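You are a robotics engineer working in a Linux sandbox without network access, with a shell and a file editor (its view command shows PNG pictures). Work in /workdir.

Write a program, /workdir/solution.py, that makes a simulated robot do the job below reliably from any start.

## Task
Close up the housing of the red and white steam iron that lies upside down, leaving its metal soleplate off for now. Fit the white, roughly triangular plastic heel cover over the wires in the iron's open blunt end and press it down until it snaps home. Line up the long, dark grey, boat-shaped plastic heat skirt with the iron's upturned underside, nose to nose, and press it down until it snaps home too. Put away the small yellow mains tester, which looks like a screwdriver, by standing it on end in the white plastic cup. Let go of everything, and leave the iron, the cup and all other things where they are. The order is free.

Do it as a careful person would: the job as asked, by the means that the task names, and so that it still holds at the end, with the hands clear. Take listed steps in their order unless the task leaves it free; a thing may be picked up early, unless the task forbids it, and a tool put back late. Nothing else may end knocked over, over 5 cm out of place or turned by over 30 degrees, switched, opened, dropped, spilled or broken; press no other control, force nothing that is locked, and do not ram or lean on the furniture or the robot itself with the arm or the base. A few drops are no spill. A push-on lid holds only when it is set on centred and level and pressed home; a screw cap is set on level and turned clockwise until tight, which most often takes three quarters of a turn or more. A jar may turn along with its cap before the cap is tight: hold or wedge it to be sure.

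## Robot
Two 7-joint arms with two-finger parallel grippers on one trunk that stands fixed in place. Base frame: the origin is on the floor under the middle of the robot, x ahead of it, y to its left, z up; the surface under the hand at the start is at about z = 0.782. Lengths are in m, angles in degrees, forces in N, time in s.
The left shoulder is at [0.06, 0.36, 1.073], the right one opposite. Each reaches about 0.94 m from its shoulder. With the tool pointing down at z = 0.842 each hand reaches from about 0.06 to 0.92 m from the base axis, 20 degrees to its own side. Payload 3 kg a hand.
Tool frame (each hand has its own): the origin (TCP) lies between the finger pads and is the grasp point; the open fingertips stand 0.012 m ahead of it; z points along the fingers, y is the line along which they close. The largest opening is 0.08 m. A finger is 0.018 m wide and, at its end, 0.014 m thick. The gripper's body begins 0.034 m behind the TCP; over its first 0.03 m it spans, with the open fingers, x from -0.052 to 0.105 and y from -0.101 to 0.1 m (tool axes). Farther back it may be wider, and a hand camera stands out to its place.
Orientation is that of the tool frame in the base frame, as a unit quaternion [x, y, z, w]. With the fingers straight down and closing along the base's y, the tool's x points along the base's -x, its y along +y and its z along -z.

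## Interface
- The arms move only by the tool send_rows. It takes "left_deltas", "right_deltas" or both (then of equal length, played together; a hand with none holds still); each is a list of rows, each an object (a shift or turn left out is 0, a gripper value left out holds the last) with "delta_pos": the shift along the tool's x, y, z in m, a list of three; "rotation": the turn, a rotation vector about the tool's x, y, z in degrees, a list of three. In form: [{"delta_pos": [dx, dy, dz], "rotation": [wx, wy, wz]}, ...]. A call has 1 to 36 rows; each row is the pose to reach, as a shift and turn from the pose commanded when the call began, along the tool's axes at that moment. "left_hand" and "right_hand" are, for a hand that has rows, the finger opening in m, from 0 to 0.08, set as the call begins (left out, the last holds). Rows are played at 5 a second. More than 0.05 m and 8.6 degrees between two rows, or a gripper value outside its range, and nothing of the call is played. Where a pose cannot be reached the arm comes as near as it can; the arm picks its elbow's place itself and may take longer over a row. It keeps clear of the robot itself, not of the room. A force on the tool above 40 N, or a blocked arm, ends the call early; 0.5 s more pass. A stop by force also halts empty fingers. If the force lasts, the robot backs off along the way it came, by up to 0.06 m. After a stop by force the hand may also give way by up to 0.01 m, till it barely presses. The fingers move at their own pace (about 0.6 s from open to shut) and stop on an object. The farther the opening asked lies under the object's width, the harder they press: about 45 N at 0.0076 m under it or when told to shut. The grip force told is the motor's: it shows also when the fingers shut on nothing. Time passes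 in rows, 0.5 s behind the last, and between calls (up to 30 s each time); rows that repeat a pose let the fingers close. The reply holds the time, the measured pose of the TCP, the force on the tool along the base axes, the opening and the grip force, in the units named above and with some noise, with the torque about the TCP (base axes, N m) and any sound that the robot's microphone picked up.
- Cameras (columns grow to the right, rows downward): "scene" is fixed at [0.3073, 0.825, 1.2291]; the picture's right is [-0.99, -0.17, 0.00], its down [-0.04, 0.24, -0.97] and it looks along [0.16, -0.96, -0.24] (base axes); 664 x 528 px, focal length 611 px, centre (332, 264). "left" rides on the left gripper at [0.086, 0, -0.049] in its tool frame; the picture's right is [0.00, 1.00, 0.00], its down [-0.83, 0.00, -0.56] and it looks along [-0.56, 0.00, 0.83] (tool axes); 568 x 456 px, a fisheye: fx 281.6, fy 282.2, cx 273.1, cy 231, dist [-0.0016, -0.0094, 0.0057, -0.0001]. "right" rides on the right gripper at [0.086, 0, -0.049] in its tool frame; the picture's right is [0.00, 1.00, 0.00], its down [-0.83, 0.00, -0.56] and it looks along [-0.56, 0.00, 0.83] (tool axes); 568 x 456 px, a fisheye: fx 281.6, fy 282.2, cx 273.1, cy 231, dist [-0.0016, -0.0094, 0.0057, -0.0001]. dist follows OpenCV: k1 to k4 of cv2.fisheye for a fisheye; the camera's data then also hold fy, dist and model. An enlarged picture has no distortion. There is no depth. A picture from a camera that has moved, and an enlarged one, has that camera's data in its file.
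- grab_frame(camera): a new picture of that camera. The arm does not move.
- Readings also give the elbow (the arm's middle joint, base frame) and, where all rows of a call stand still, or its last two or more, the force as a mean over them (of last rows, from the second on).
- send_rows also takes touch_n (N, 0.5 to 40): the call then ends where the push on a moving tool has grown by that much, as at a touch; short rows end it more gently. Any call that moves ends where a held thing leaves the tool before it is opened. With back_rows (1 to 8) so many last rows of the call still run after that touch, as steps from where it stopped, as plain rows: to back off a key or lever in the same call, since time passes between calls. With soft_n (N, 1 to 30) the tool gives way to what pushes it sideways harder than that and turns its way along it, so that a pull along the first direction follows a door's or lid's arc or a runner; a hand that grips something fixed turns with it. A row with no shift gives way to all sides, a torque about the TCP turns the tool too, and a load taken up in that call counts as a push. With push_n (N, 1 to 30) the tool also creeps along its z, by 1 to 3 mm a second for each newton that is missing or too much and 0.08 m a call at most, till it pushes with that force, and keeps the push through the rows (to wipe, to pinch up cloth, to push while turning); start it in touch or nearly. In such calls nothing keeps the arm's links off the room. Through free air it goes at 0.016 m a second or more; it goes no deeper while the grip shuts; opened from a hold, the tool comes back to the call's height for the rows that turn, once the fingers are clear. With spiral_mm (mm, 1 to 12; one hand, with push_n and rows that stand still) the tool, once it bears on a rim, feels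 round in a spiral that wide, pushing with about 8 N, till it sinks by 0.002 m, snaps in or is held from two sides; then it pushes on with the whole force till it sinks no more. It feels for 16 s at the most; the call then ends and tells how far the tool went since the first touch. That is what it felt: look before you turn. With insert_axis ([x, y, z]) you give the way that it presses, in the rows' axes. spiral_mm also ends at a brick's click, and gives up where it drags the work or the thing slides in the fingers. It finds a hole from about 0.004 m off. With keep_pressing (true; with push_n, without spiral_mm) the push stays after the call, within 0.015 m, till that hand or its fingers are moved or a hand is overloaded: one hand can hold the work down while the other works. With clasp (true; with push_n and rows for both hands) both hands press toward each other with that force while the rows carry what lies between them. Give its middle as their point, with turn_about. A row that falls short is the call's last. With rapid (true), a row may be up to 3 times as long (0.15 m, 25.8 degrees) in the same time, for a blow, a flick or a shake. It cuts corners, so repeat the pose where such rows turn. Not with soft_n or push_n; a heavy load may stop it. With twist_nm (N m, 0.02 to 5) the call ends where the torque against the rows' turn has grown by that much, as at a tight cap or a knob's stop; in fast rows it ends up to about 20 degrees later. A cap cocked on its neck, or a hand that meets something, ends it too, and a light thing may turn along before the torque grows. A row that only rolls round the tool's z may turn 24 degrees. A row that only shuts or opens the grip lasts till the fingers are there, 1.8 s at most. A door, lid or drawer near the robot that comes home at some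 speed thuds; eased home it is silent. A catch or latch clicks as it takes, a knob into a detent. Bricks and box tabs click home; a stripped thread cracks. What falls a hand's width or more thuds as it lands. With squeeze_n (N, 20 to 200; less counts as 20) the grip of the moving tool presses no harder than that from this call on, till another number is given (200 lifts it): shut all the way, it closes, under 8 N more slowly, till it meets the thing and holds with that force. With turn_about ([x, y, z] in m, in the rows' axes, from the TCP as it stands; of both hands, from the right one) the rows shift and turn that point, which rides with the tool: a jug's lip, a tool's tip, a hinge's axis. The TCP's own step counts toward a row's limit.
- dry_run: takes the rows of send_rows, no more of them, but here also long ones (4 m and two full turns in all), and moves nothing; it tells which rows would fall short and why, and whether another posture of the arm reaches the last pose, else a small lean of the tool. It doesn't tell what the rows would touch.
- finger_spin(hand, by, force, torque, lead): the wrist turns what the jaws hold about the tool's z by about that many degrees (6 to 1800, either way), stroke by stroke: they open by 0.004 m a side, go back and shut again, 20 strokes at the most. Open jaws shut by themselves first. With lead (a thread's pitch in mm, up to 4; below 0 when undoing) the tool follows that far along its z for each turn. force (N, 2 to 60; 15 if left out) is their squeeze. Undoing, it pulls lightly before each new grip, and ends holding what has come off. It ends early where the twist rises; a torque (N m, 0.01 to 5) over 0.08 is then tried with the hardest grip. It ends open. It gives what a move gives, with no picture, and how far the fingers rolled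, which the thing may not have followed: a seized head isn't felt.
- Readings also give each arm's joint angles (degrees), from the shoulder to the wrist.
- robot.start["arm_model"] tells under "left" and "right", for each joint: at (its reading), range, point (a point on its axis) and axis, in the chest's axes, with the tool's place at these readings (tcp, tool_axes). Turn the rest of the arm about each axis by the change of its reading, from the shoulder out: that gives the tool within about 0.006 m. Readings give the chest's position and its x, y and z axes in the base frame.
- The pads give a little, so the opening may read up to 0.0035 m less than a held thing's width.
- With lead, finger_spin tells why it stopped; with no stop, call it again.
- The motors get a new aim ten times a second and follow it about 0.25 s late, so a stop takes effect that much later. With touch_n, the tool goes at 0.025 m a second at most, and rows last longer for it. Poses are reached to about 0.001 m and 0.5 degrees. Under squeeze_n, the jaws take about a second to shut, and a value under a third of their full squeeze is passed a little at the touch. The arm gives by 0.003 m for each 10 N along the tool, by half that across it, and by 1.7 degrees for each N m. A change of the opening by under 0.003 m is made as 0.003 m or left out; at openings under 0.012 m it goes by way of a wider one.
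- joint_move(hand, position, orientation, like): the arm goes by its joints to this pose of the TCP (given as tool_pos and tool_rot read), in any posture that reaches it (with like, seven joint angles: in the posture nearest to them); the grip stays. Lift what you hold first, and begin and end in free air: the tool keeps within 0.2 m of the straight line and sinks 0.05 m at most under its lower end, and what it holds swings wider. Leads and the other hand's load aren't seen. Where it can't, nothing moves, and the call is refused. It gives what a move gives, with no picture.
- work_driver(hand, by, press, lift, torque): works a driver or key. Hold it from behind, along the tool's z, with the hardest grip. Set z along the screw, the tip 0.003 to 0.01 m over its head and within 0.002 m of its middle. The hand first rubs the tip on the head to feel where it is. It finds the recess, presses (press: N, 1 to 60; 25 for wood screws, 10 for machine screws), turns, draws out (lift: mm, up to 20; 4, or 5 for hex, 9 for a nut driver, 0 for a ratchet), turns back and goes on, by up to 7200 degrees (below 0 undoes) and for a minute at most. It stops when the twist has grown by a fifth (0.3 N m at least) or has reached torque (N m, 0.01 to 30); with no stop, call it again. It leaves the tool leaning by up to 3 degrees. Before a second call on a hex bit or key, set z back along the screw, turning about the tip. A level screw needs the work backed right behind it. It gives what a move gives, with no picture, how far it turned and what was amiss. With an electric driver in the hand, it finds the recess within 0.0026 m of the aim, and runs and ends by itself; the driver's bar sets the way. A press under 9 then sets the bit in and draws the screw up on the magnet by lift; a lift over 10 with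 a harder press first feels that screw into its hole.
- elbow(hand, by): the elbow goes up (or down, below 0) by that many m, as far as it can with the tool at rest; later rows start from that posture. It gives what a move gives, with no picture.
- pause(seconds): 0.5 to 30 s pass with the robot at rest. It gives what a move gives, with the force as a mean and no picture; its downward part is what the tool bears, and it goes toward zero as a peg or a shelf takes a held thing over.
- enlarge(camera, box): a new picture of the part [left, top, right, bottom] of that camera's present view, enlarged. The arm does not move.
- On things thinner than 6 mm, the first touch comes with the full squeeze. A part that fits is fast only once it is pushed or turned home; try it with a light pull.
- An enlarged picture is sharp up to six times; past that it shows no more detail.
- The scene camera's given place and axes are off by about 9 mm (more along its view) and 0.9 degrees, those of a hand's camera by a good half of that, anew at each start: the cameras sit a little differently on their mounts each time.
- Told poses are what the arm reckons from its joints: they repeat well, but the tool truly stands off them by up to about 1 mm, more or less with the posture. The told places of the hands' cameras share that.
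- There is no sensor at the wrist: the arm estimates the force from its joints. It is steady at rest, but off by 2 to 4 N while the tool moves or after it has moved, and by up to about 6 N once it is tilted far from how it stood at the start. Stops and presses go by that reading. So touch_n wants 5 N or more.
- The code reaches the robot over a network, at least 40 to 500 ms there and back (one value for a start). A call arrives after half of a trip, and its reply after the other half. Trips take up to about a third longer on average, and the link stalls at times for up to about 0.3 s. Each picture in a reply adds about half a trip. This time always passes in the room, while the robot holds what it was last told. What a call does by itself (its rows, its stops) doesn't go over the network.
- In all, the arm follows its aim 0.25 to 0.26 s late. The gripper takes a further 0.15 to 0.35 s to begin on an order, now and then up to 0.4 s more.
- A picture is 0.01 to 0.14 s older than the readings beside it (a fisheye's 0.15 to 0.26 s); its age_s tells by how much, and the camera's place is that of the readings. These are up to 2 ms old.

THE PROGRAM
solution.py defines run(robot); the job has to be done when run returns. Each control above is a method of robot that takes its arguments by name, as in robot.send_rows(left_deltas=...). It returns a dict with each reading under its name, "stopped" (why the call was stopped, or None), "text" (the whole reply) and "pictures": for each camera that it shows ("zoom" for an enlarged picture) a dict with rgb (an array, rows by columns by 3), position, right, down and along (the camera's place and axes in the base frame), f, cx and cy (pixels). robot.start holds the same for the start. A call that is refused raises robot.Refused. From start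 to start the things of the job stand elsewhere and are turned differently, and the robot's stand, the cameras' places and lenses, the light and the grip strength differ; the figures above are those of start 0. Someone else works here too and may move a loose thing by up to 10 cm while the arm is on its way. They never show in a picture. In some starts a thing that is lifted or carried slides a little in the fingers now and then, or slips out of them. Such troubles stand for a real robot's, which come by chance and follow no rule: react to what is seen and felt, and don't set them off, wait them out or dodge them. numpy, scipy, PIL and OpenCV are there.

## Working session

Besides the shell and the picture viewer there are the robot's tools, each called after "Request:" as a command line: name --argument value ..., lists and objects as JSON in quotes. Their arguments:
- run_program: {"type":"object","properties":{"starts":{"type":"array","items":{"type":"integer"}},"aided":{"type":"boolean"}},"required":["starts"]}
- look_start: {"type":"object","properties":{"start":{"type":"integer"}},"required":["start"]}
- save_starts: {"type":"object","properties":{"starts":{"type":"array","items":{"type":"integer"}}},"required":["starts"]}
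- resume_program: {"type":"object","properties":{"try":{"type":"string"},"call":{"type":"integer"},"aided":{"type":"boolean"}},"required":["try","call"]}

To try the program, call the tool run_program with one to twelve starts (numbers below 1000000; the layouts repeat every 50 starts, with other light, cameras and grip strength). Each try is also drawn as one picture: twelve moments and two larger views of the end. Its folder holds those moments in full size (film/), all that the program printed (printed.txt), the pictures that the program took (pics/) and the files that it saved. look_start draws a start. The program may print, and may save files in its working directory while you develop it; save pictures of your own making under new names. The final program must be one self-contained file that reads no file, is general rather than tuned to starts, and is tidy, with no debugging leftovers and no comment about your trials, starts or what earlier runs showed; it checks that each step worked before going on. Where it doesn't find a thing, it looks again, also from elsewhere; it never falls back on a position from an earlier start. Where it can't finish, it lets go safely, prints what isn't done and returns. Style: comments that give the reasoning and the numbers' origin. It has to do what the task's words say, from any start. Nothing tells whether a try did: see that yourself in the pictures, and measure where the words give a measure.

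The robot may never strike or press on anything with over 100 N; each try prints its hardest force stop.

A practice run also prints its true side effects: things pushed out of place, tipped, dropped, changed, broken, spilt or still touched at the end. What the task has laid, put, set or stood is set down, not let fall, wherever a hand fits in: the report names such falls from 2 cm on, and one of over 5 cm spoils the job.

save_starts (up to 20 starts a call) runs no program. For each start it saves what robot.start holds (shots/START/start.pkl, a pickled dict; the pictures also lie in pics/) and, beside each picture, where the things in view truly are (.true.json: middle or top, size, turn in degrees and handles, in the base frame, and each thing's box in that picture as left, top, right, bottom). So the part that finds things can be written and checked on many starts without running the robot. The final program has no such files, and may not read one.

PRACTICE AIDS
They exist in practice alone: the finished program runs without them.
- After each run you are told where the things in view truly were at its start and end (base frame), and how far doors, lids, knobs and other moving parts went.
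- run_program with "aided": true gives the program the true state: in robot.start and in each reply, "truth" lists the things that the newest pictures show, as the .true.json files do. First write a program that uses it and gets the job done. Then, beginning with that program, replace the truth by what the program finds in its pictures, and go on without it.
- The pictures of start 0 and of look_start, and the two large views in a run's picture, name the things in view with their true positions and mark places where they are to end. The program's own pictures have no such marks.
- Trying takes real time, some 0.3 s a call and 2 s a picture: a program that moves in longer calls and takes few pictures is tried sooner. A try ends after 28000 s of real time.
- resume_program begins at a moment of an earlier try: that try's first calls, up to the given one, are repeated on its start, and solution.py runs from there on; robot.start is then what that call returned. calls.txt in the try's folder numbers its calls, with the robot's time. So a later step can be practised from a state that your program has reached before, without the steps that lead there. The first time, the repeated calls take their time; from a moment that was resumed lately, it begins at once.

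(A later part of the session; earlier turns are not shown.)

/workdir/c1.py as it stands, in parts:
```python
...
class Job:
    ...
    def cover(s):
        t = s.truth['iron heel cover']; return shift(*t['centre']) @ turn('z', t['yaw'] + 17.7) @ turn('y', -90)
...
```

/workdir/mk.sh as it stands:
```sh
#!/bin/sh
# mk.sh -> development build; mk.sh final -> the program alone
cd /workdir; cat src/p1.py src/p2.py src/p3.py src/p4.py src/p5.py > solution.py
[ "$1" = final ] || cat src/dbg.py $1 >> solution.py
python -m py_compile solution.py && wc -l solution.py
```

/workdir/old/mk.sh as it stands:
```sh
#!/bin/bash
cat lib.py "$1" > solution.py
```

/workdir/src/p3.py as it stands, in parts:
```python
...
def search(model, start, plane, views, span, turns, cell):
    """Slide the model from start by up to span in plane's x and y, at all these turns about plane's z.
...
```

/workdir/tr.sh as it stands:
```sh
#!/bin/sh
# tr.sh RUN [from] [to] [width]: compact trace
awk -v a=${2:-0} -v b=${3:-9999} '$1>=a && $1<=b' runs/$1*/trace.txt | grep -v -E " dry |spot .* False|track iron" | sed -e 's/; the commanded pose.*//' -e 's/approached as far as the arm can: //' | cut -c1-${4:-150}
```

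Request:
resume_program --try "040_start13" --call 117 --aided true

```text
start 13: the program ran to its end; ended at 424 s after 79 calls; force stops 0; side effects: none; picture: runs/077_start13/film.png
truly, at the start (base frame, m): steam iron housing middle [0.901, -0.066, 0.867], turned 66.0 degrees; yellow mains tester middle [0.486, -0.13, 0.788], turned -90.0 degrees; plastic cup middle [0.393, -0.035, 0.83], turned 156.0 degrees; iron soleplate middle [0.713, -0.135, 0.815], turned 147.0 degrees; iron heel cover middle [0.541, 0.099, 0.789], turned -56.0 degrees; bit case lid middle [0.779, 0.1, 0.819], turned to -0.0 degrees (shut 0.0, open 165.0); red steam seal middle [0.733, 0.062, 0.809], turned -90.0 degrees; screwdriver bit case middle [0.776, 0.108, 0.81], turned -63.0 degrees; black rag middle [0.676, -0.425, 0.799], its own corners [[0.662, -0.26, 0.785], [0.586, -0.575, 0.785], [0.706, -0.574, 0.785], [0.779, -0.282, 0.809]], 56% lying open; large fibre router front antenna middle [0.814, 0.371, 0.838], turned to 4.4 degrees (shut 4.0, open 95.0); iron heat skirt middle [0.882, -0.034, 0.941], turned 57.0 degrees; large fibre router middle [0.885, 0.296, 0.831], turned -40.0 degrees; long red screwdriver middle [0.783, -0.239, 0.816], turned -87.0 degrees; pliers handle middle [0.822, -0.364, 0.812], turned to 0.0 degrees (shut 0.0, open 32.0); steel spring clip middle [0.793, -0.41, 0.808], turned -148.0 degrees
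truly, at the end (base frame, m): steam iron housing middle [0.902, -0.065, 0.867], turned 66.0 degrees; yellow mains tester middle [0.388, -0.032, 0.843], turned 82.0 degrees; plastic cup middle [0.393, -0.035, 0.83], turned 156.0 degrees; black rag middle [0.676, -0.425, 0.799], its own corners [[0.662, -0.26, 0.785], [0.586, -0.575, 0.785], [0.706, -0.574, 0.785], [0.779, -0.282, 0.809]], 56% lying open; fan motor shaft middle [0.789, -0.644, 0.913], turned to -0.0 degrees (shut 0.0, open 360.0); large fibre router front antenna middle [0.814, 0.371, 0.838], turned to 4.4 degrees (shut 4.0, open 95.0); white fan capacitor middle [0.809, -0.454, 0.818], turned -36.0 degrees; steel spring clip middle [0.793, -0.41, 0.808], turned -148.0 degrees; small screw middle [0.776, -0.327, 0.809], turned -140.0 degrees; pliers handle middle [0.822, -0.364, 0.812], turned to 0.0 degrees (shut 0.0, open 32.0); red pliers middle [0.837, -0.376, 0.813], turned 38.0 degrees; iron heel cover middle [0.836, -0.196, 0.869], turned 66.0 degrees; small screw middle [0.838, -0.464, 0.809], turned -170.0 degrees
truly, parts that move: bit case lid turns from 0 (shut) to 165 (open) degrees: -0 at the start, -0 to -0 on the way, -0 at the end; large fibre router front antenna turns from 4 (shut) to 95 (open) degrees: 4.4 at the start, 4.4 to 4.4 on the way, 4.4 at the end; pliers handle turns from 0 (shut) to 32 (open) degrees: 0 at the start, 0 to 0 on the way, 0 at the end; skirt's neutral contact slides from 0 (shut) to 2 (open) mm: -0 at the start, -0 to -0 on the way, -0 at the end; skirt's live contact slides from 0 (shut) to 2 (open) mm: -0 at the start, -0 to -0 on the way, -0 at the end; brass terminal screw turns from 0 (shut) to 1080 (open) degrees: 360 at the start, 360 to 360 on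 the way, 360 at the end; steel terminal screw turns from 0 (shut) to 1080 (open) degrees: 0 at the start, 0 to 0 on the way, 0 at the end; fan motor shaft turns from 0 (shut) to 360 (open) degrees: -0 at the start, -0 to -0 on the way, -0 at the end
done True
```

```bash
cd /workdir && ./tr.sh 077 0 999 200 | grep -v track
```

```text
 16 296.4 spot_fallen True [ 893.2 -263.2  842.7  177.3    1. ] [-0.01  0.01  1.  ] True [0.63, 0.62, 0.72] ([0.895, -0.262, 0.843], 117.0, 90, [0.835, 0.85])
 24 305.3 way_to right [25] -0.97
 30 319.8 close_on right heel cover 0.013 [25]
 38 340.2 way_to left [2] -1.0
 44 353.4 close_on left heel cover 0.0039 [2]
 48 364.8 see_in_hand left heel cover [ 1.8  0.2  0.4  0.4 -0.1 -1.2] [0.89, 0.67]
 50 370.8 close_on right heel cover 0.0143 [1]
 56 384.4 see_in_hand right heel cover [ 0.1 -0.6 -0.1 -0.2 -0.1 -0.2] [0.74]
 61 392.3 hold [ 0.7 -0.6 -0.2 -0.3 -0.1 -0.2] [0.7]
 71 406.7 ! ['heard: snap']
 72 408.0 press_home True [-2.0, 1.1, 2.5]
```

```bash
cd /workdir && ./mk.sh && rm -rf /tmp/src_077 && cp -r src /tmp/src_077
```

```text
1447 solution.py
```

Request:
run_program --starts '[102,103,105,106,108,109,111,112]' --aided false

```text
start 102: the program ran to its end; ended at 280 s after 138 calls; force stops 0; side effects: none; picture: runs/078_start102/film.png
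truly, at the start (base frame, m): steam iron housing middle [0.901, -0.016, 0.867], turned 66.0 degrees; yellow mains tester middle [0.486, -0.08, 0.788], turned -90.0 degrees; plastic cup middle [0.321, 0.033, 0.83], turned -22.0 degrees; iron heel cover middle [0.541, 0.149, 0.789], turned -56.0 degrees; iron soleplate middle [0.713, -0.085, 0.815], turned 147.0 degrees; red steam seal middle [0.733, 0.112, 0.809], turned -90.0 degrees; black rag middle [0.676, -0.375, 0.799], its own corners [[0.662, -0.21, 0.785], [0.586, -0.525, 0.785], [0.706, -0.524, 0.785], [0.779, -0.232, 0.809]], 56% lying open; bit case lid middle [0.779, 0.15, 0.819], turned to -0.0 degrees (shut 0.0, open 165.0); screwdriver bit case middle [0.776, 0.158, 0.81], turned -63.0 degrees; large fibre router front antenna middle [0.814, 0.421, 0.838], turned to 4.4 degrees (shut 4.0, open 95.0); iron heat skirt middle [0.882, 0.016, 0.941], turned 57.0 degrees
truly, at the end (base frame, m): steam iron housing middle [0.902, -0.015, 0.867], turned 66.0 degrees; yellow mains tester middle [0.319, 0.016, 0.847], turned 62.0 degrees; plastic cup middle [0.321, 0.033, 0.83], turned -22.0 degrees; black rag middle [0.676, -0.375, 0.799], its own corners [[0.662, -0.21, 0.785], [0.586, -0.525, 0.785], [0.706, -0.524, 0.785], [0.779, -0.232, 0.809]], 56% lying open; fan motor shaft middle [0.789, -0.594, 0.913], turned to -0.0 degrees (shut 0.0, open 360.0); large fibre router front antenna middle [0.814, 0.421, 0.838], turned to 4.4 degrees (shut 4.0, open 95.0); white fan capacitor middle [0.809, -0.405, 0.818], turned -36.0 degrees; steel spring clip middle [0.793, -0.36, 0.808], turned -148.0 degrees; small screw middle [0.776, -0.277, 0.809], turned -140.0 degrees; ceiling fan motor middle [0.789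, -0.594, 0.823], turned -90.0 degrees; pliers handle middle [0.822, -0.315, 0.812], turned to 0.0 degrees (shut 0.0, open 32.0); small screw middle [0.838, -0.414, 0.809], turned -170.0 degrees; fan canopy middle [0.877, -0.401, 0.841], turned -162.0 degrees
truly, parts that move: bit case lid turns from 0 (shut) to 165 (open) degrees: -0 at the start, -0 to -0 on the way, -0 at the end; large fibre router front antenna turns from 4 (shut) to 95 (open) degrees: 4.4 at the start, 4.4 to 4.4 on the way, 4.4 at the end; fan motor shaft turns from 0 (shut) to 360 (open) degrees: -0 at the start, -0 to -0 on the way, -0 at the end; pliers handle turns from 0 (shut) to 32 (open) degrees: 0 at the start, 0 to 0 on the way, 0 at the end; skirt's neutral contact slides from 0 (shut) to 2 (open) mm: -0 at the start, -0 to -0 on the way, -0 at the end; skirt's live contact slides from 0 (shut) to 2 (open) mm: -0 at the start, -0 to -0 on the way, -0 at the end; brass terminal screw turns from 0 (shut) to 1080 (open) degrees: 360 at the start, 360 to 360 on the way, 360 at the end; steel terminal screw turns from 0 (shut) to 1080 (open) degrees: 0 at the start, 0 to 0 on the way, 0 at the end
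The mains tester is in place.
The heat skirt is in place.
The heel cover is in place.

start 103: the program ran to its end; ended at 315 s after 157 calls; force stops 0; side effects: none; picture: runs/078_start103/film.png
truly, at the start (base frame, m): steam iron housing middle [0.901, -0.066, 0.867], turned 66.0 degrees; yellow mains tester middle [0.486, -0.13, 0.788], turned -90.0 degrees; plastic cup middle [0.346, -0.103, 0.83], turned -149.0 degrees; iron heel cover middle [0.541, 0.099, 0.789], turned -56.0 degrees; black rag middle [0.676, -0.425, 0.799], its own corners [[0.662, -0.26, 0.785], [0.586, -0.575, 0.785], [0.706, -0.574, 0.785], [0.779, -0.282, 0.809]], 56% lying open; iron soleplate middle [0.713, -0.135, 0.815], turned 147.0 degrees; small screw middle [0.776, -0.327, 0.809], turned -140.0 degrees; red steam seal middle [0.733, 0.062, 0.809], turned -90.0 degrees
truly, at the end (base frame, m): steam iron housing middle [0.902, -0.066, 0.867], turned 66.0 degrees; yellow mains tester middle [0.345, -0.12, 0.848], turned 60.0 degrees; plastic cup middle [0.346, -0.102, 0.83], turned -149.0 degrees; black rag middle [0.676, -0.425, 0.799], its own corners [[0.662, -0.26, 0.785], [0.586, -0.575, 0.785], [0.706, -0.574, 0.785], [0.779, -0.282, 0.809]], 56% lying open; fan motor shaft middle [0.789, -0.644, 0.913], turned to -0.0 degrees (shut 0.0, open 360.0); large fibre router front antenna middle [0.814, 0.371, 0.838], turned to 4.4 degrees (shut 4.0, open 95.0); white fan capacitor middle [0.809, -0.455, 0.818], turned -36.0 degrees; steel spring clip middle [0.793, -0.41, 0.808], turned -148.0 degrees; small screw middle [0.776, -0.327, 0.809], turned -140.0 degrees; pliers handle middle [0.822, -0.365, 0.812], turned to 0.0 degrees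 (shut 0.0, open 32.0); small screw middle [0.831, -0.456, 0.809], turned -5.0 degrees; red pliers middle [0.837, -0.377, 0.813], turned 38.0 degrees; small screw middle [0.829, -0.475, 0.809], turned -175.0 degrees; iron heel cover middle [0.836, -0.196, 0.869], turned 66.0 degrees; small screw middle [0.838, -0.464, 0.809], turned -170.0 degrees
truly, parts that move: fan motor shaft turns from 0 (shut) to 360 (open) degrees: -0 at the start, -0 to -0 on the way, -0 at the end; pliers handle turns from 0 (shut) to 32 (open) degrees: 0 at the start, 0 to 0 on the way, 0 at the end; bit case lid turns from 0 (shut) to 165 (open) degrees: -0 at the start, -0 to -0 on the way, -0 at the end; large fibre router front antenna turns from 4 (shut) to 95 (open) degrees: 4.4 at the start, 4.4 to 4.4 on the way, 4.4 at the end; large fibre router back antenna turns from 18 (shut) to 95 (open) degrees: 17.7 at the start, 17.7 to 17.7 on the way, 17.7 at the end; skirt's neutral contact slides from 0 (shut) to 2 (open) mm: -0 at the start, -0 to -0 on the way, -0 at the end; skirt's live contact slides from 0 (shut) to 2 (open) mm: -0 at the start, -0 to -0 on the way, -0 at the end; brass terminal screw turns from 0 (shut) to 1080 (open) degrees: 360 at the start, 360 to 360 on the way, 360 at the end
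Setback: the mains tester slipped out of the right hand.
The mains tester is in place.
The heat skirt is in place.
The heel cover is in place.

start 105: the program ran to its end; ended at 280 s after 138 calls; force stops 0; side effects: none; picture: runs/078_start105/film.png
truly, at the start (base frame, m): steam iron housing middle [0.951, -0.066, 0.867], turned 66.0 degrees; yellow mains tester middle [0.536, -0.13, 0.788], turned -90.0 degrees; plastic cup middle [0.319, -0.075, 0.83], turned -118.0 degrees; iron heel cover middle [0.591, 0.099, 0.789], turned -56.0 degrees; iron soleplate middle [0.763, -0.135, 0.815], turned 147.0 degrees
truly, at the end (base frame, m): steam iron housing middle [0.952, -0.065, 0.867], turned 66.0 degrees; yellow mains tester middle [0.317, -0.092, 0.848], turned 60.0 degrees; plastic cup middle [0.319, -0.075, 0.83], turned -118.0 degrees; black rag middle [0.726, -0.425, 0.799], its own corners [[0.712, -0.26, 0.785], [0.636, -0.575, 0.785], [0.756, -0.574, 0.785], [0.829, -0.282, 0.809]], 56% lying open; fan motor shaft middle [0.839, -0.644, 0.913], turned to -0.0 degrees (shut 0.0, open 360.0); large fibre router front antenna middle [0.864, 0.371, 0.838], turned to 4.4 degrees (shut 4.0, open 95.0)
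truly, parts that move: fan motor shaft turns from 0 (shut) to 360 (open) degrees: -0 at the start, -0 to -0 on the way, -0 at the end; bit case lid turns from 0 (shut) to 165 (open) degrees: -0 at the start, -0 to -0 on the way, -0 at the end; large fibre router front antenna turns from 4 (shut) to 95 (open) degrees: 4.4 at the start, 4.4 to 4.4 on the way, 4.4 at the end; skirt's neutral contact slides from 0 (shut) to 2 (open) mm: -0 at the start, -0 to -0 on the way, -0 at the end; skirt's live contact slides from 0 (shut) to 2 (open) mm: -0 at the start, -0 to -0 on the way, -0 at the end; brass terminal screw turns from 0 (shut) to 1080 (open) degrees: 360 at the start, 360 to 360 on the way, 360 at the end; steel terminal screw turns from 0 (shut) to 1080 (open) degrees: 0 at the start, 0 to 0 on the way, 0 at the end; large fibre router back antenna turns from 18 (shut) to 95 (open) degrees: 17.7 at the start, 17.7 to 17.7 on the way, 17.7 at the end
The mains tester is in place.
The heat skirt is in place.
The heel cover is in place.

start 106: the program ran to its end; ended at 825 s after 389 calls; force stops 0; side effects: none; picture: runs/078_start106/film.png
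truly, at the start (base frame, m): steam iron housing middle [0.901, -0.066, 0.867], turned 66.0 degrees; yellow mains tester middle [0.486, -0.13, 0.788], turned -90.0 degrees; plastic cup middle [0.322, 0.028, 0.83], turned -36.0 degrees; iron heel cover middle [0.541, 0.099, 0.789], turned -56.0 degrees; black rag middle [0.676, -0.425, 0.799], its own corners [[0.662, -0.26, 0.785], [0.586, -0.575, 0.785], [0.706, -0.574, 0.785], [0.779, -0.282, 0.809]], 56% lying open; iron soleplate middle [0.713, -0.135, 0.815], turned 147.0 degrees; steel spring clip middle [0.793, -0.41, 0.808], turned -148.0 degrees; pliers handle middle [0.822, -0.364, 0.812], turned to 0.0 degrees (shut 0.0, open 32.0); white fan capacitor middle [0.809, -0.454, 0.818], turned -36.0 degrees; red pliers middle [0.837, -0.376, 0.813], turned 38.0 degrees; red steam seal middle [0.733, 0.062, 0.809], turned -90.0 degrees; long red screwdriver middle [0.783, -0.239, 0.816], turned -87.0 degrees; bit case lid middle [0.779, 0.1, 0.819], turned to -0.0 degrees (shut 0.0, open 165.0); iron heat skirt middle [0.882, -0.034, 0.941], turned 57.0 degrees; screwdriver bit case middle [0.776, 0.108, 0.81], turned -63.0 degrees; fan canopy middle [0.877, -0.451, 0.841], turned -162.0 degrees
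truly, at the end (base frame, m): steam iron housing middle [0.903, -0.065, 0.867], turned 65.0 degrees; yellow mains tester middle [0.319, 0.012, 0.848], turned 60.0 degrees; plastic cup middle [0.322, 0.028, 0.83], turned -36.0 degrees; black rag middle [0.676, -0.425, 0.799], its own corners [[0.662, -0.26, 0.785], [0.586, -0.575, 0.785], [0.706, -0.574, 0.785], [0.779, -0.282, 0.809]], 56% lying open; fan motor shaft middle [0.789, -0.644, 0.913], turned to -0.0 degrees (shut 0.0, open 360.0); large fibre router front antenna middle [0.814, 0.371, 0.838], turned to 4.4 degrees (shut 4.0, open 95.0); white fan capacitor middle [0.809, -0.454, 0.818], turned -36.0 degrees; steel spring clip middle [0.793, -0.41, 0.808], turned -148.0 degrees; small screw middle [0.776, -0.327, 0.809], turned -140.0 degrees; pliers handle middle [0.822, -0.364, 0.812], turned to 0.0 degrees (shut 0.0, open 32.0); red pliers middle [0.837, -0.376, 0.813], turned 38.0 degrees; iron heel cover middle [0.835, -0.195, 0.869], turned 65.0 degrees; small screw middle [0.838, -0.464, 0.809], turned -170.0 degrees
truly, parts that move: pliers handle turns from 0 (shut) to 32 (open) degrees: 0 at the start, 0 to 0 on the way, 0 at the end; bit case lid turns from 0 (shut) to 165 (open) degrees: -0 at the start, -0 to -0 on the way, -0 at the end; fan motor shaft turns from 0 (shut) to 360 (open) degrees: -0 at the start, -0 to -0 on the way, -0 at the end; large fibre router front antenna turns from 4 (shut) to 95 (open) degrees: 4.4 at the start, 4.4 to 4.4 on the way, 4.4 at the end; large fibre router back antenna turns from 18 (shut) to 95 (open) degrees: 17.7 at the start, 17.7 to 17.7 on the way, 17.7 at the end; skirt's neutral contact slides from 0 (shut) to 2 (open) mm: -0 at the start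, -0 to -0 on the way, -0 at the end; skirt's live contact slides from 0 (shut) to 2 (open) mm: -0 at the start, -0 to -0 on the way, -0 at the end; brass terminal screw turns from 0 (shut) to 1080 (open) degrees: 360 at the start, 360 to 360 on the way, 360 at the end
The mains tester is in place.
The heat skirt is in place.
Setback: the heel cover could not be picked up in a way that serves.
Setback: the heel cover could not be picked up in a way that serves.
Setback: the heel cover could not be picked up in a way that serves.
Setback: the heel cover could not be picked up in a way that serves.
Setback: the heel cover could not be picked up in a way that serves.
Setback: the heel cover could not be picked up in a way that serves.
Setback: the heel cover could not be picked up in a way that serves.
Setback: the heel cover could not be picked up in a way that serves.
Setback: the heel cover could not be picked up in a way that serves.
The heel cover is in place.

start 108: the program ran to its end; ended at 289 s after 136 calls; force stops 0; side effects: none; picture: runs/078_start108/film.png
truly, at the start (base frame, m): steam iron housing middle [0.901, -0.016, 0.867], turned 66.0 degrees; yellow mains tester middle [0.486, -0.08, 0.788], turned -90.0 degrees; plastic cup middle [0.296, 0.039, 0.83], turned -147.0 degrees; iron heel cover middle [0.541, 0.149, 0.789], turned -56.0 degrees; red steam seal middle [0.733, 0.112, 0.809], turned -90.0 degrees; bit case lid middle [0.779, 0.15, 0.819], turned to -0.0 degrees (shut 0.0, open 165.0); screwdriver bit case middle [0.776, 0.158, 0.81], turned -63.0 degrees; large fibre router front antenna middle [0.814, 0.421, 0.838], turned to 4.4 degrees (shut 4.0, open 95.0); iron heat skirt middle [0.882, 0.016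, 0.941], turned 57.0 degrees; black rag middle [0.676, -0.375, 0.799], its own corners [[0.662, -0.21, 0.785], [0.586, -0.525, 0.785], [0.706, -0.524, 0.785], [0.779, -0.232, 0.809]], 56% lying open; large fibre router middle [0.885, 0.346, 0.831], turned -40.0 degrees; iron soleplate middle [0.713, -0.085, 0.815], turned 147.0 degrees; skirt screw middle [0.902, 0.191, 0.81], turned 165.0 degrees; power adapter box middle [0.88, 0.352, 0.797], turned -40.0 degrees
truly, at the end (base frame, m): steam iron housing middle [0.902, -0.015, 0.867], turned 65.0 degrees; yellow mains tester middle [0.295, 0.021, 0.848], turned 61.0 degrees; plastic cup middle [0.296, 0.039, 0.83], turned -147.0 degrees; black rag middle [0.676, -0.375, 0.799], its own corners [[0.662, -0.21, 0.785], [0.586, -0.525, 0.785], [0.706, -0.524, 0.785], [0.779, -0.232, 0.809]], 56% lying open; fan motor shaft middle [0.789, -0.594, 0.913], turned to -0.0 degrees (shut 0.0, open 360.0); large fibre router front antenna middle [0.814, 0.421, 0.838], turned to 4.4 degrees (shut 4.0, open 95.0); white fan capacitor middle [0.809, -0.404, 0.818], turned -36.0 degrees; steel spring clip middle [0.793, -0.36, 0.808], turned -148.0 degrees; small screw middle [0.776, -0.277, 0.809], turned -140.0 degrees; ceiling fan motor middle [0.789, -0.594, 0.823], turned -90.0 degrees; pliers handle middle [0.822, -0.314, 0.812], turned to 0.0 degrees (shut 0.0, open 32.0); small screw middle [0.838, -0.414, 0.809], turned -170.0 degrees
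truly, parts that move: bit case lid turns from 0 (shut) to 165 (open) degrees: -0 at the start, -0 to -0 on the way, -0 at the end; large fibre router front antenna turns from 4 (shut) to 95 (open) degrees: 4.4 at the start, 4.4 to 4.4 on the way, 4.4 at the end; fan motor shaft turns from 0 (shut) to 360 (open) degrees: -0 at the start, -0 to -0 on the way, -0 at the end; pliers handle turns from 0 (shut) to 32 (open) degrees: 0 at the start, 0 to 0 on the way, 0 at the end; skirt's neutral contact slides from 0 (shut) to 2 (open) mm: -0 at the start, -0 to -0 on the way, -0 at the end; skirt's live contact slides from 0 (shut) to 2 (open) mm: -0 at the start, -0 to -0 on the way, -0 at the end; brass terminal screw turns from 0 (shut) to 1080 (open) degrees: 360 at the start, 360 to 360 on the way, 360 at the end; steel terminal screw turns from 0 (shut) to 1080 (open) degrees: 0 at the start, 0 to 0 on the way, 0 at the end
The mains tester is in place.
The heat skirt is in place.
The heel cover is in place.

start 109: the program ran to its end; ended at 369 s after 159 calls; force stops 0; side effects: none; picture: runs/078_start109/film.png
truly, at the start (base frame, m): steam iron housing middle [0.901, -0.066, 0.867], turned 66.0 degrees; yellow mains tester middle [0.486, -0.13, 0.788], turned -90.0 degrees; plastic cup middle [0.289, -0.005, 0.83], turned -121.0 degrees; bit case lid middle [0.779, 0.1, 0.819], turned to -0.0 degrees (shut 0.0, open 165.0); screwdriver bit case middle [0.776, 0.108, 0.81], turned -63.0 degrees; red steam seal middle [0.733, 0.062, 0.809], turned -90.0 degrees; iron heat skirt middle [0.882, -0.034, 0.941], turned 57.0 degrees; skirt's neutral contact middle [0.816, -0.099, 0.933], slid to -0.0 (shut 0.0, open 0.002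); large fibre router front antenna middle [0.814, 0.371, 0.838], turned to 4.4 degrees (shut 4.0, open 95.0); iron heel cover middle [0.541, 0.099, 0.789], turned -56.0 degrees; large fibre router middle [0.885, 0.296, 0.831], turned -40.0 degrees; large fibre router back antenna middle [0.974, 0.13, 0.87], turned to 17.7 degrees (shut 18.0, open 95.0); power adapter box middle [0.88, 0.302, 0.797], turned -40.0 degrees; iron plug middle [0.936, 0.065, 0.826], turned 146.0 degrees; braided iron cord middle [0.897, -0.044, 0.825]; iron soleplate middle [0.713, -0.135, 0.815], turned 147.0 degrees
truly, at the end (base frame, m): steam iron housing middle [0.902, -0.066, 0.867], turned 65.0 degrees; yellow mains tester middle [0.285, -0.022, 0.848], turned 15.0 degrees; plastic cup middle [0.289, -0.005, 0.83], turned -121.0 degrees; black rag middle [0.676, -0.425, 0.799], its own corners [[0.662, -0.26, 0.785], [0.586, -0.575, 0.785], [0.706, -0.574, 0.785], [0.779, -0.282, 0.809]], 56% lying open; fan motor shaft middle [0.789, -0.644, 0.913], turned to -0.0 degrees (shut 0.0, open 360.0); large fibre router front antenna middle [0.814, 0.371, 0.838], turned to 4.4 degrees (shut 4.0, open 95.0); white fan capacitor middle [0.809, -0.455, 0.818], turned -36.0 degrees; steel spring clip middle [0.793, -0.41, 0.808], turned -148.0 degrees; small screw middle [0.776, -0.327, 0.809], turned -140.0 degrees; pliers handle middle [0.822, -0.365, 0.812], turned to 0.0 degrees (shut 0.0, open 32.0); red pliers middle [0.837, -0.377, 0.813], turned 38.0 degrees; iron heel cover middle [0.835, -0.196, 0.869], turned 65.0 degrees; small screw middle [0.838, -0.464, 0.809], turned -170.0 degrees
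truly, parts that move: bit case lid turns from 0 (shut) to 165 (open) degrees: -0 at the start, -0 to -0 on the way, -0 at the end; skirt's neutral contact slides from 0 (shut) to 2 (open) mm: -0 at the start, -0 to -0 on the way, -0 at the end; large fibre router front antenna turns from 4 (shut) to 95 (open) degrees: 4.4 at the start, 4.4 to 4.4 on the way, 4.4 at the end; large fibre router back antenna turns from 18 (shut) to 95 (open) degrees: 17.7 at the start, 17.7 to 17.7 on the way, 17.7 at the end; fan motor shaft turns from 0 (shut) to 360 (open) degrees: -0 at the start, -0 to -0 on the way, -0 at the end; pliers handle turns from 0 (shut) to 32 (open) degrees: 0 at the start, 0 to 0 on the way, 0 at the end; skirt's live contact slides from 0 (shut) to 2 (open) mm: -0 at the start, -0 to -0 on the way, -0 at the end; brass terminal screw turns from 0 (shut) to 1080 (open) degrees: 360 at the start, 360 to 360 on the way, 360 at the end
Setback: the mains tester slipped out of the right hand.
The mains tester is in place.
The heat skirt is in place.
The heel cover is in place.

start 111: the program ran to its end; ended at 295 s after 145 calls; force stops 0; side effects: none; picture: runs/078_start111/film.png
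truly, at the start (base frame, m): steam iron housing middle [0.901, -0.066, 0.867], turned 66.0 degrees; yellow mains tester middle [0.486, -0.13, 0.788], turned -90.0 degrees; plastic cup middle [0.355, 0.029, 0.83], turned -105.0 degrees; black rag middle [0.676, -0.425, 0.799], its own corners [[0.662, -0.26, 0.785], [0.586, -0.575, 0.785], [0.706, -0.574, 0.785], [0.779, -0.282, 0.809]], 56% lying open; large fibre router front antenna middle [0.814, 0.371, 0.838], turned to 4.4 degrees (shut 4.0, open 95.0); small screw middle [0.776, -0.327, 0.809], turned -140.0 degrees; steel spring clip middle [0.793, -0.41, 0.808], turned -148.0 degrees; steel terminal screw middle [0.767, -0.193, 0.823], turned to 0.0 degrees (shut 0.0, open 1080.0); bit case lid middle [0.779, 0.1, 0.819], turned to -0.0 degrees (shut 0.0, open 165.0); white fan capacitor middle [0.809, -0.454, 0.818], turned -36.0 degrees; pliers handle middle [0.822, -0.364, 0.812], turned to 0.0 degrees (shut 0.0, open 32.0); screwdriver bit case middle [0.776, 0.108, 0.81], turned -63.0 degrees; large fibre router middle [0.885, 0.296, 0.831], turned -40.0 degrees; red steam seal middle [0.733, 0.062, 0.809], turned -90.0 degrees; iron soleplate middle [0.713, -0.135, 0.815], turned 147.0 degrees; iron heel cover middle [0.541, 0.099, 0.789], turned -56.0 degrees
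truly, at the end (base frame, m): steam iron housing middle [0.903, -0.065, 0.867], turned 66.0 degrees; yellow mains tester middle [0.354, 0.011, 0.848], turned 60.0 degrees; plastic cup middle [0.355, 0.029, 0.83], turned -105.0 degrees; black rag middle [0.676, -0.425, 0.799], its own corners [[0.662, -0.26, 0.785], [0.586, -0.575, 0.785], [0.706, -0.574, 0.785], [0.779, -0.282, 0.809]], 56% lying open; fan motor shaft middle [0.789, -0.644, 0.913], turned to -0.0 degrees (shut 0.0, open 360.0); large fibre router front antenna middle [0.814, 0.371, 0.838], turned to 4.4 degrees (shut 4.0, open 95.0); white fan capacitor middle [0.809, -0.454, 0.818], turned -36.0 degrees; steel spring clip middle [0.793, -0.41, 0.808], turned -148.0 degrees; small screw middle [0.776, -0.327, 0.809], turned -140.0 degrees; pliers handle middle [0.822, -0.364, 0.812], turned to 0.0 degrees (shut 0.0, open 32.0); red pliers middle [0.837, -0.376, 0.813], turned 38.0 degrees; iron heel cover middle [0.836, -0.196, 0.869], turned 66.0 degrees; small screw middle [0.838, -0.464, 0.809], turned -170.0 degrees
truly, parts that move: large fibre router front antenna turns from 4 (shut) to 95 (open) degrees: 4.4 at the start, 4.4 to 4.4 on the way, 4.4 at the end; steel terminal screw turns from 0 (shut) to 1080 (open) degrees: 0 at the start, 0 to 0 on the way, 0 at the end; bit case lid turns from 0 (shut) to 165 (open) degrees: -0 at the start, -0 to -0 on the way, -0 at the end; pliers handle turns from 0 (shut) to 32 (open) degrees: 0 at the start, 0 to 0 on the way, 0 at the end; fan motor shaft turns from 0 (shut) to 360 (open) degrees: -0 at the start, -0 to -0 on the way, -0 at the end; brass terminal screw turns from 0 (shut) to 1080 (open) degrees: 360 at the start, 360 to 360 on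 the way, 360 at the end; skirt's neutral contact slides from 0 (shut) to 2 (open) mm: -0 at the start, -0 to -0 on the way, -0 at the end; skirt's live contact slides from 0 (shut) to 2 (open) mm: -0 at the start, -0 to -0 on the way, -0 at the end
The mains tester is in place.
The heat skirt is in place.
The heel cover is in place.

start 112: the program ran to its end; ended at 305 s after 135 calls; force stops 0; side effects: none; picture: runs/078_start112/film.png
truly, at the start (base frame, m): steam iron housing middle [0.901, -0.066, 0.867], turned 66.0 degrees; yellow mains tester middle [0.486, -0.13, 0.788], turned -90.0 degrees; plastic cup middle [0.364, -0.087, 0.83], turned 172.0 degrees; iron heel cover middle [0.541, 0.099, 0.789], turned -56.0 degrees; red steam seal middle [0.733, 0.062, 0.809], turned -90.0 degrees; bit case lid middle [0.779, 0.1, 0.819], turned to -0.0 degrees (shut 0.0, open 165.0); black rag middle [0.676, -0.425, 0.799], its own corners [[0.662, -0.26, 0.785], [0.586, -0.575, 0.785], [0.706, -0.574, 0.785], [0.779, -0.282, 0.809]], 56% lying open; screwdriver bit case middle [0.776, 0.108, 0.81], turned -63.0 degrees; iron heat skirt middle [0.882, -0.034, 0.941], turned 57.0 degrees; steel spring clip middle [0.793, -0.41, 0.808], turned -148.0 degrees; iron soleplate middle [0.713, -0.135, 0.815], turned 147.0 degrees; pliers handle middle [0.822, -0.364, 0.812], turned to 0.0 degrees (shut 0.0, open 32.0); white fan capacitor middle [0.809, -0.454, 0.818], turned -36.0 degrees; large fibre router front antenna middle [0.814, 0.371, 0.838], turned to 4.4 degrees (shut 4.0, open 95.0); red pliers middle [0.837, -0.376, 0.813], turned 38.0 degrees; large fibre router middle [0.885, 0.296, 0.831], turned -40.0 degrees
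truly, at the end (base frame, m): steam iron housing middle [0.902, -0.065, 0.867], turned 66.0 degrees; yellow mains tester middle [0.359, -0.105, 0.848], turned 60.0 degrees; plastic cup middle [0.364, -0.088, 0.83], turned 172.0 degrees; black rag middle [0.676, -0.425, 0.799], its own corners [[0.662, -0.26, 0.785], [0.586, -0.575, 0.785], [0.706, -0.574, 0.785], [0.779, -0.282, 0.809]], 56% lying open; fan motor shaft middle [0.789, -0.644, 0.913], turned to -0.0 degrees (shut 0.0, open 360.0); large fibre router front antenna middle [0.814, 0.371, 0.838], turned to 4.4 degrees (shut 4.0, open 95.0); white fan capacitor middle [0.809, -0.454, 0.818], turned -36.0 degrees; steel spring clip middle [0.793, -0.41, 0.808], turned -148.0 degrees; small screw middle [0.776, -0.327, 0.809], turned -140.0 degrees; pliers handle middle [0.822, -0.364, 0.812], turned to 0.0 degrees (shut 0.0, open 32.0); red pliers middle [0.837, -0.376, 0.813], turned 38.0 degrees; iron heel cover middle [0.835, -0.195, 0.869], turned 66.0 degrees; small screw middle [0.838, -0.464, 0.809], turned -170.0 degrees
truly, parts that move: bit case lid turns from 0 (shut) to 165 (open) degrees: -0 at the start, -0 to -0 on the way, -0 at the end; pliers handle turns from 0 (shut) to 32 (open) degrees: 0 at the start, 0 to 0 on the way, 0 at the end; large fibre router front antenna turns from 4 (shut) to 95 (open) degrees: 4.4 at the start, 4.4 to 4.4 on the way, 4.4 at the end; fan motor shaft turns from 0 (shut) to 360 (open) degrees: -0 at the start, -0 to -0 on the way, -0 at the end; large fibre router back antenna turns from 18 (shut) to 95 (open) degrees: 17.7 at the start, 17.7 to 17.7 on the way, 17.7 at the end; skirt's neutral contact slides from 0 (shut) to 2 (open) mm: -0 at the start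, -0 to -0 on the way, -0 at the end; skirt's live contact slides from 0 (shut) to 2 (open) mm: -0 at the start, -0 to -0 on the way, -0 at the end; brass terminal screw turns from 0 (shut) to 1080 (open) degrees: 360 at the start, 360 to 360 on the way, 360 at the end
The mains tester is in place.
The heat skirt is in place.
The heel cover is in place.
```

```bash
cd /workdir; cut -c1-150 runs/078_start106/trace.txt | grep -v dry | sed -n 12,50p; echo ...; cut -c1-150 runs/078_start106/trace.txt | grep -v dry | tail -22
```

```text
 48 123.5 track cup [322.3  29.1 783.1 -12.6   1. ] [0.63, 0.64]
 48 123.5 tester_in_cup True
 50 129.2 spot heat skirt True [881.6 -32.  927.7  57.1   1. ] [0.18, 0.66]
 51 129.2 way_to right [0] -0.82
 53 144.2 track heat skirt [881.5 -33.1 928.5  57.1   1. ] [0.72]
 55 146.6 track heat skirt [881.2 -32.9 928.9  57.1   1. ] [0.66, 0.66]
 57 154.6 close_on right heat skirt 0.0025 [0]
 62 163.0 track iron [895.3 -63.1 866.1  65.6   1. ] [0.69, 0.73]
 62 163.0 see_in_hand right heat skirt [-0.8  1.3 -1.3  0.4  0.6 -0.1] [0.71]
 62 163.0 see_on_iron [-1.   1.7 10.3  0.   0.2  0.5] true 
 65 166.6 track iron [895.6 -63.  866.7  65.4   1. ] [0.77]
 65 166.6 see_in_hand right heat skirt [-1.   1.2 -1.6  0.5  0.7 -0.1] [0.64]
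 65 166.6 see_on_iron [-0.1  0.5  5.3  0.5 -0.1  0. ] true 
 70 174.5 track iron [896.9 -63.  867.1  65.8   1. ] [0.8]
 70 174.5 see_on_iron [-0.3  0.8  1.3 -0.3  0.4 -0.6] true 
 82 192.5 ! ['heard: snap']
 83 194.0 press_home True [0.4, 0.1, 2.8]
 95 221.1 spot heel cover True [540.4 100.6 791.1 -37.9   1. ] [0.64, 0.73]
 97 227.4 way_to left [2] -1.0
 99 232.7 track heel cover [539.2 101.6 791.1 -37.9   1. ] [0.97, 0.61]
101 235.1 track heel cover [538.4 102.  789.6 -37.8  -1. ] [0.87, 0.43, 0.86]
103 237.1 way_to left [26] -1.0
105 243.7 track heel cover [541.5 102.1 789.8 -37.8   1. ] [0.76, 0.8]
106 243.7 way_to left [2] -1.0
108 250.4 track heel cover [539.5 101.4 790.9 -37.9   1. ] [0.97, 0.65]
110 252.9 track heel cover [538.7 102.2 789.4 -37.8  -1. ] [0.87, 0.42, 0.87]
111 252.9 way_to left [26] -1.0
113 260.1 track heel cover [541.8 102.3 789.9 -37.9   1. ] [0.74, 0.82]
114 260.1 way_to left [2] -1.0
116 266.7 track heel cover [539.4 101.6 791.  -37.9   1. ] [0.96, 0.6]
118 269.1 track heel cover [538.5 102.  789.4 -37.8  -1. ] [0.89, 0.44, 0.87]
119 269.1 way_to left [26] -1.0
121 276.1 track heel cover [541.5 102.3 789.8 -37.9   1. ] [0.73, 0.79]
121 276.1 SETBACK the heel cover could not be picked up in a way that serves
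124 281.8 way_to left [2] -1.0
126 286.5 track heel cover [539.3 101.3 790.8 -37.9   1. ] [0.97, 0.62]
128 288.9 track heel cover [538.5 101.7 789.7 -37.8  -1. ] [0.88, 0.45, 0.87]
129 288.9 way_to left [26] -1.0
131 296.0 track heel cover [541.6 102.2 789.8 -37.8   1. ] [0.72, 0.8]
...
332 701.0 way_to left [2] -1.0
334 705.6 track heel cover [539.5 101.3 790.8 -37.9   1. ] [0.96, 0.62]
336 708.1 track heel cover [538.5 101.9 789.8 -37.8  -1. ] [0.88, 0.43, 0.87]
337 708.1 way_to left [26] -1.0
339 715.3 track heel cover [541.8 102.  789.9 -37.9   1. ] [0.66, 0.74, 0.79]
340 715.3 way_to left [2] -1.0
342 722.1 track heel cover [539.4 101.3 790.8 -37.9   1. ] [0.97, 0.6]
344 724.7 track heel cover [538.7 101.8 789.5 -37.8  -1. ] [0.89, 0.43, 0.88]
345 724.7 way_to left [26] -1.0
347 731.7 track heel cover [541.6 102.1 790.8 -37.9   1. ] [0.74, 0.83]
348 731.7 way_to left [2] -1.0
350 738.4 track heel cover [539.5 101.2 791.4 -37.9   1. ] [0.97, 0.63]
352 741.0 track heel cover [538.4 102.  790.6 -37.8   1. ] [0.88, 0.47]
354 748.1 close_on left heel cover 0.004 [2]
358 759.3 see_in_hand left heel cover [ 2.6  0.7 -1.6 -0.3  0.7  0.6] [0.79, 0.67]
360 766.2 close_on right heel cover 0.0144 [1]
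366 781.1 see_in_hand right heel cover [ 0.3  0.1 -1.1  0.   0.4 -0.4] [0.75]
368 786.5 track iron [897.1 -63.6 866.   65.4   1. ] [0.86]
371 790.2 track iron [896.4 -62.5 866.4  65.1   1. ] [0.78]
371 790.2 hold [ 3.2  0.1 -1.3  0.   0.4 -0.4] [0.78]
382 808.4 ! ['heard: snap']
383 809.8 press_home True [1.3, 0.8, 1.8]
```

```bash
cd /workdir && for s in 109 103 112; do echo == $s; cut -c1-150 runs/078_start$s/trace.txt | grep -v -E "dry|track iron" | head -24; done
```

```text
== 109
 26  51.6 calibrate [ 0.46  2.53  7.08 -5.61  7.53  6.21 -0.74  1.53 -0.1 ] [  8.64  -2.18  -3.44  -5.24  -4.29 -10.87   0.     0.     0.  ] 0.0005522
 26  51.6 spot iron True [895.2 -61.7 866.4  65.6   1. ] [0.17, 0.72]
 26  51.6 spot cup True [289.1  -3.5 782.2  -0.2   1. ] [0.46]
 26  51.6 spot mains tester True [ 488.1 -127.2  787.8  179.2    1. ] [0.5]
 27  51.6 way_to right [30] -0.98
 29  77.7 track mains tester [ 486.8 -127.5  787.9  179.3    1. ] [0.54, 0.54]
 31  80.2 track mains tester [ 486.9 -127.7  787.8  178.9    1. ] [0.58, 0.58]
 33  87.4 close_on right mains tester 0.0119 [30]
 35  92.7 ! ['stopped in row 6 (right hand): the held thing left the tool; the commanded pose is now the measured one']
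 35  92.7 SETBACK the mains tester slipped out of the right hand
 43 110.6 track cup [289.   -4.3 782.4   0.2   1. ] [0.56, 0.7]
 43 110.6 tester_in_cup False
 46 119.4 spot mains tester True [ 503.2 -124.1  788.5 -174.9    1. ] [0.51, 0.48]
 47 119.4 way_to right [30] -0.98
 49 124.4 track mains tester [ 502.7 -125.4  788.5 -178.4    1. ] [0.69, 0.71]
 51 126.9 track mains tester [ 502.2 -124.8  788.2 -178.     1. ] [0.71]
 53 134.3 close_on right mains tester 0.0119 [30]
 58 146.9 track cup [288.9  -5.2 781.6  -0.7   1. ] [0.67, 0.62, 0.63]
 58 146.9 see_in_hand right mains tester [-0.  -0.3  1.6 -0.1  0.3  0.6] [0.51]
 60 153.6 touch stopped in row 8 (right hand): [0.2889, -0.0382, 0.9053] [-0.1, 1.6, 1.7] 14
 67 168.7 track cup [288.9  -3.9 782.5  -0.4   1. ] [0.69, 0.69]
 67 168.7 tester_in_cup True
 69 174.8 spot heat skirt True [882.  -31.8 927.8  57.1   1. ] [0.17, 0.63]
 71 186.4 way_to right [0] -0.82
== 103
 26  41.9 calibrate [-2.75  2.54 -2.48 -1.75  4.07 -0.09 -0.03 -0.14 -0.77] [-5.5  -0.61  8.13 -5.28  5.65 -0.23  0.    0.    0.  ] 0.0004387794927187
 26  41.9 spot iron True [895.  -63.8 866.2  65.7   1. ] [0.16, 0.78]
 26  41.9 spot cup True [ 346.8 -102.5  781.4   -0.1    1. ] [0.41, 0.25, 0.17, 0.25, 0.1, 0.24]
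 26  41.9 spot mains tester True [ 488.1 -127.8  787.8  179.5    1. ] [0.49]
 27  41.9 way_to right [30] -0.98
 29  71.5 track mains tester [ 487.  -128.6  788.  -179.8    1. ] [0.68, 0.68]
 31  73.2 track mains tester [ 487.  -128.7  787.5 -179.8    1. ] [0.75]
 33  79.7 close_on right mains tester 0.0121 [30]
 35  84.5 ! ['stopped in row 5 (right hand): the held thing left the tool; the commanded pose is now the measured one']
 35  84.5 SETBACK the mains tester slipped out of the right hand
 43 100.5 track cup [ 346.4 -104.   782.2    0.3    1. ] [0.71, 0.71]
 43 100.5 tester_in_cup False
 46 108.2 spot mains tester True [ 490.2 -129.9  788.5  180.     1. ] [0.61]
 47 108.2 way_to right [30] -0.98
 49 111.7 track mains tester [ 488.9 -128.8  788.2  179.9    1. ] [0.61, 0.63]
 51 113.5 track mains tester [ 489.1 -128.4  787.5  179.9    1. ] [0.61, 0.62]
 53 119.8 close_on right mains tester 0.0121 [30]
 58 131.3 track cup [ 346.4 -104.6  781.3   -0.5    1. ] [0.61, 0.67, 0.68]
 58 131.3 see_in_hand right mains tester [-0.1 -0.9 -3.8  0.   2.3 -0.6] [0.46]
 60 136.4 touch stopped in row 7 (right hand): [0.3496, -0.14, 0.9044] [1.1, -1.6, -0.4] 13
 67 149.4 track cup [ 346.5 -103.4  782.1   -6.3    1. ] [0.65, 0.65]
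 67 149.4 tester_in_cup True
 70 156.0 spot heat skirt True [882.1 -34.  927.7  57.    1. ] [0.16, 0.65]
 71 156.0 way_to right [0] -0.82
== 112
 26  48.9 calibrate [-0.81 -1.47  6.8  -2.1   3.64 -0.16  0.59 -0.11  0.8 ] [-10.04   5.14   3.1   -8.38  -0.26   0.54   0.     0.     0.  ] 0.0005177
 26  48.9 spot iron True [895.1 -63.9 866.4  65.7   1. ] [0.17, 0.69]
 26  48.9 spot cup True [365.2 -86.7 781.4   0.4   1. ] [0.43, 0.24, 0.2, 0.27, 0.13, 0.23]
 26  48.9 spot mains tester True [ 488.3 -128.2  787.9  179.4    1. ] [0.46]
 27  48.9 way_to right [30] -0.98
 29  76.6 track mains tester [ 488.2 -128.5  787.5  179.9    1. ] [0.58, 0.58]
 31  78.9 track mains tester [ 488.  -128.5  787.6 -179.7    1. ] [0.74]
 33  85.9 close_on right mains tester 0.012 [30]
 38  98.1 track cup [364.  -90.4 781.4   0.1   1. ] [0.65, 0.54, 0.55]
 38  98.1 see_in_hand right mains tester [ 1.6 -0.5 -1.1 -0.1  0.2 -0.5] [0.41]
 40 104.5 touch stopped in row 8 (right hand): [0.3659, -0.1249, 0.9054] [-2.1, -1.8, 0.5] 14
 47 118.9 track cup [364.7 -88.7 782.9   0.6   1. ] [0.6, 0.6]
 47 118.9 tester_in_cup True
 49 125.0 spot heat skirt True [882.2 -34.  928.1  57.    1. ] [0.15, 0.64]
 50 125.0 way_to right [0] -0.82
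 52 140.6 track heat skirt [882.1 -34.  928.4  57.    1. ] [0.7, 0.7]
 54 142.9 track heat skirt [881.7 -34.  928.5  56.9   1. ] [0.66, 0.66]
 56 150.8 close_on right heat skirt 0.0026 [0]
 61 158.8 see_in_hand right heat skirt [-0.5  0.  -1.1 -0.3  0.4 -0.3] [0.73]
 61 158.8 see_on_iron [-1.2  0.5 10.5 -0.3  0.6 -0.2] true 
 64 162.1 see_in_hand right heat skirt [-0.7  0.  -1.3 -0.4  0.5 -0.4] [0.6]
 64 162.1 see_on_iron [-0.2  0.2  5.3  0.1  0.2  0.5] true 
 69 169.2 see_on_iron [ 0.1  0.1  0.4 -0.1 -0.2  0.2] true 
 81 186.5 ! ['heard: snap']
```

```bash
cd /workdir && grep -H -E "(track|spot|spot_fallen|spot_tumbled) (heel cover|True)" runs/0[4-7]*/trace.txt | grep -v False | grep -v 078_start106 | sed -e 's#runs/##' -e 's#/trace.txt##' | awk '{print}' | cut -c1-125 > /tmp/hs.txt; wc -l /tmp/hs.txt; grep -E " -1\. \]" /tmp/hs.txt | head -50; echo; python - <<'E'
import re
up=[]
for l in open('/tmp/hs.txt'):
    m=re.search(r'(track|spot) heel cover.* 1\. \] \[(.*)\]',l)
    if m: up.append((float(m[2].split(',')[-1]),m[1],l[:14]))
up.sort(); print(len(up)); print(up[:25])
E
```

```text
109 /tmp/hs.txt
064_start13: 35 337.5 spot heel cover True [ 840.9 -484.   792.1   54.1   -1. ] [0.31, 0.32, 0.27, 0.42, 0.2, 0.27, 0.3, 0.4,
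064_start13: 73 422.1 spot heel cover True [ 840.2 -483.7  791.7   53.4   -1. ] [0.28, 0.32, 0.26, 0.42, 0.25, 0.27, 0.29, 0.
064_start13:111 514.5 spot heel cover True [ 816.1 -498.4  792.2  174.1   -1. ] [0.28, 0.31, 0.28, 0.41, 0.21, 0.27, 0.29, 0.
064_start13:146 593.0 spot heel cover True [ 804.3 -469.9  813.1   61.5   -1. ] [0.28, 0.29, 0.26, 0.37, 0.26, 0.28, 0.3, 0.3
064_start13:184 683.4 spot heel cover True [ 702.9 -144.   811.6  138.8   -1. ] [0.29, 0.32, 0.26, 0.39, 0.23, 0.27, 0.31, 0.
064_start13:190 704.4 spot heel cover True [ 723.  -111.5  789.4  158.7   -1. ] [0.28, 0.29, 0.43, 0.42, 0.1, 0.45]
064_start13:190 704.4 track heel cover [ 723.  -111.5  789.4  158.7   -1. ] []
064_start13:219 769.6 spot heel cover True [ 839.2 -484.   791.6   54.4   -1. ] [0.25, 0.27, 0.25, 0.42, 0.21, 0.27, 0.3, 0.3
064_start13:228 793.2 spot heel cover True [ 839.2 -477.4  789.   -51.1   -1. ] [0.21, 0.24, 0.41, 0.32, 0.21, 0.4]
064_start13:228 793.2 track heel cover [ 839.2 -477.4  789.   -51.1   -1. ] []
065_start13: 10 286.2 spot heel cover True [ 915.2 -266.8  814.   176.1   -1. ] [0.64, 0.72, 0.42, 0.72]
065_start13: 25 303.0 spot heel cover True [ 913.9 -261.5  815.1  176.3   -1. ] [0.59, 0.64, 0.44, 0.67]
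065_start13: 32 311.7 spot heel cover True [ 914.2 -261.5  814.8  176.    -1. ] [0.62, 0.65, 0.39, 0.67]
065_start13: 39 320.1 spot heel cover True [ 913.6 -261.4  815.1  176.3   -1. ] [0.57, 0.64, 0.42, 0.68]
065_start13: 46 328.5 spot heel cover True [ 914.  -262.6  814.9  177.5   -1. ] [0.56, 0.62, 0.42, 0.63]
066_start13:184 638.8 spot heel cover True [ 702.6 -140.9  812.4  139.2   -1. ] [0.28, 0.34, 0.28, 0.37, 0.21, 0.27, 0.27, 0.
066_start13:190 659.6 spot heel cover True [ 722.9 -111.   789.2  158.5   -1. ] [0.35, 0.38, 0.44, 0.44, 0.13, 0.45]
066_start13:190 659.6 track heel cover [ 722.9 -111.   789.2  158.5   -1. ] []
068_start13: 10 286.0 spot heel cover True [ 928.8 -270.5  789.8  176.5   -1. ] [0.64, 0.23, 0.63]
068_start13: 17 302.0 spot heel cover True [ 922.3 -255.8  789.   178.3   -1. ] [0.64, 0.19, 0.64]
068_start13: 22 314.2 spot heel cover True [ 921.6 -261.7  789.5  178.8   -1. ] [0.63, 0.16, 0.65]
078_start111:101 210.2 track heel cover [539.6  99.4 792.1 -37.9  -1. ] [0.97, 0.34, 0.97]

62
[(0.45, 'spot', '065_start13: 1'), (0.53, 'track', '053_start45:11'), (0.56, 'track', '053_start45:11'), (0.56, 'track', '078_start102:1'), (0.58, 'track', '053_start45: 9'), (0.59, 'track', '078_start111:1'), (0.61, 'spot', '053_start4: 87'), (0.64, 'spot', '078_start111: '), (0.65, 'spot', '053_start45: 8'), (0.65, 'spot', '053_start7:108'), (0.65, 'spot', '078_start102: '), (0.65, 'spot', '078_start112: '), (0.66, 'track', '074_start13: 3'), (0.66, 'track', '078_start111:1'), (0.66, 'track', '078_start111:1'), (0.67, 'spot', '053_start10: 8'), (0.67, 'spot', '078_start105: '), (0.67, 'spot', '078_start109:1'), (0.67, 'track', '053_start10: 9'), (0.69, 'track', '078_start112: '), (0.7, 'spot', '078_start108: '), (0.72, 'spot', '053_start22:10'), (0.72, 'spot',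 '078_start103:1'), (0.74, 'spot', '053_start45: 9'), (0.74, 'track', '053_start45:10')]
```

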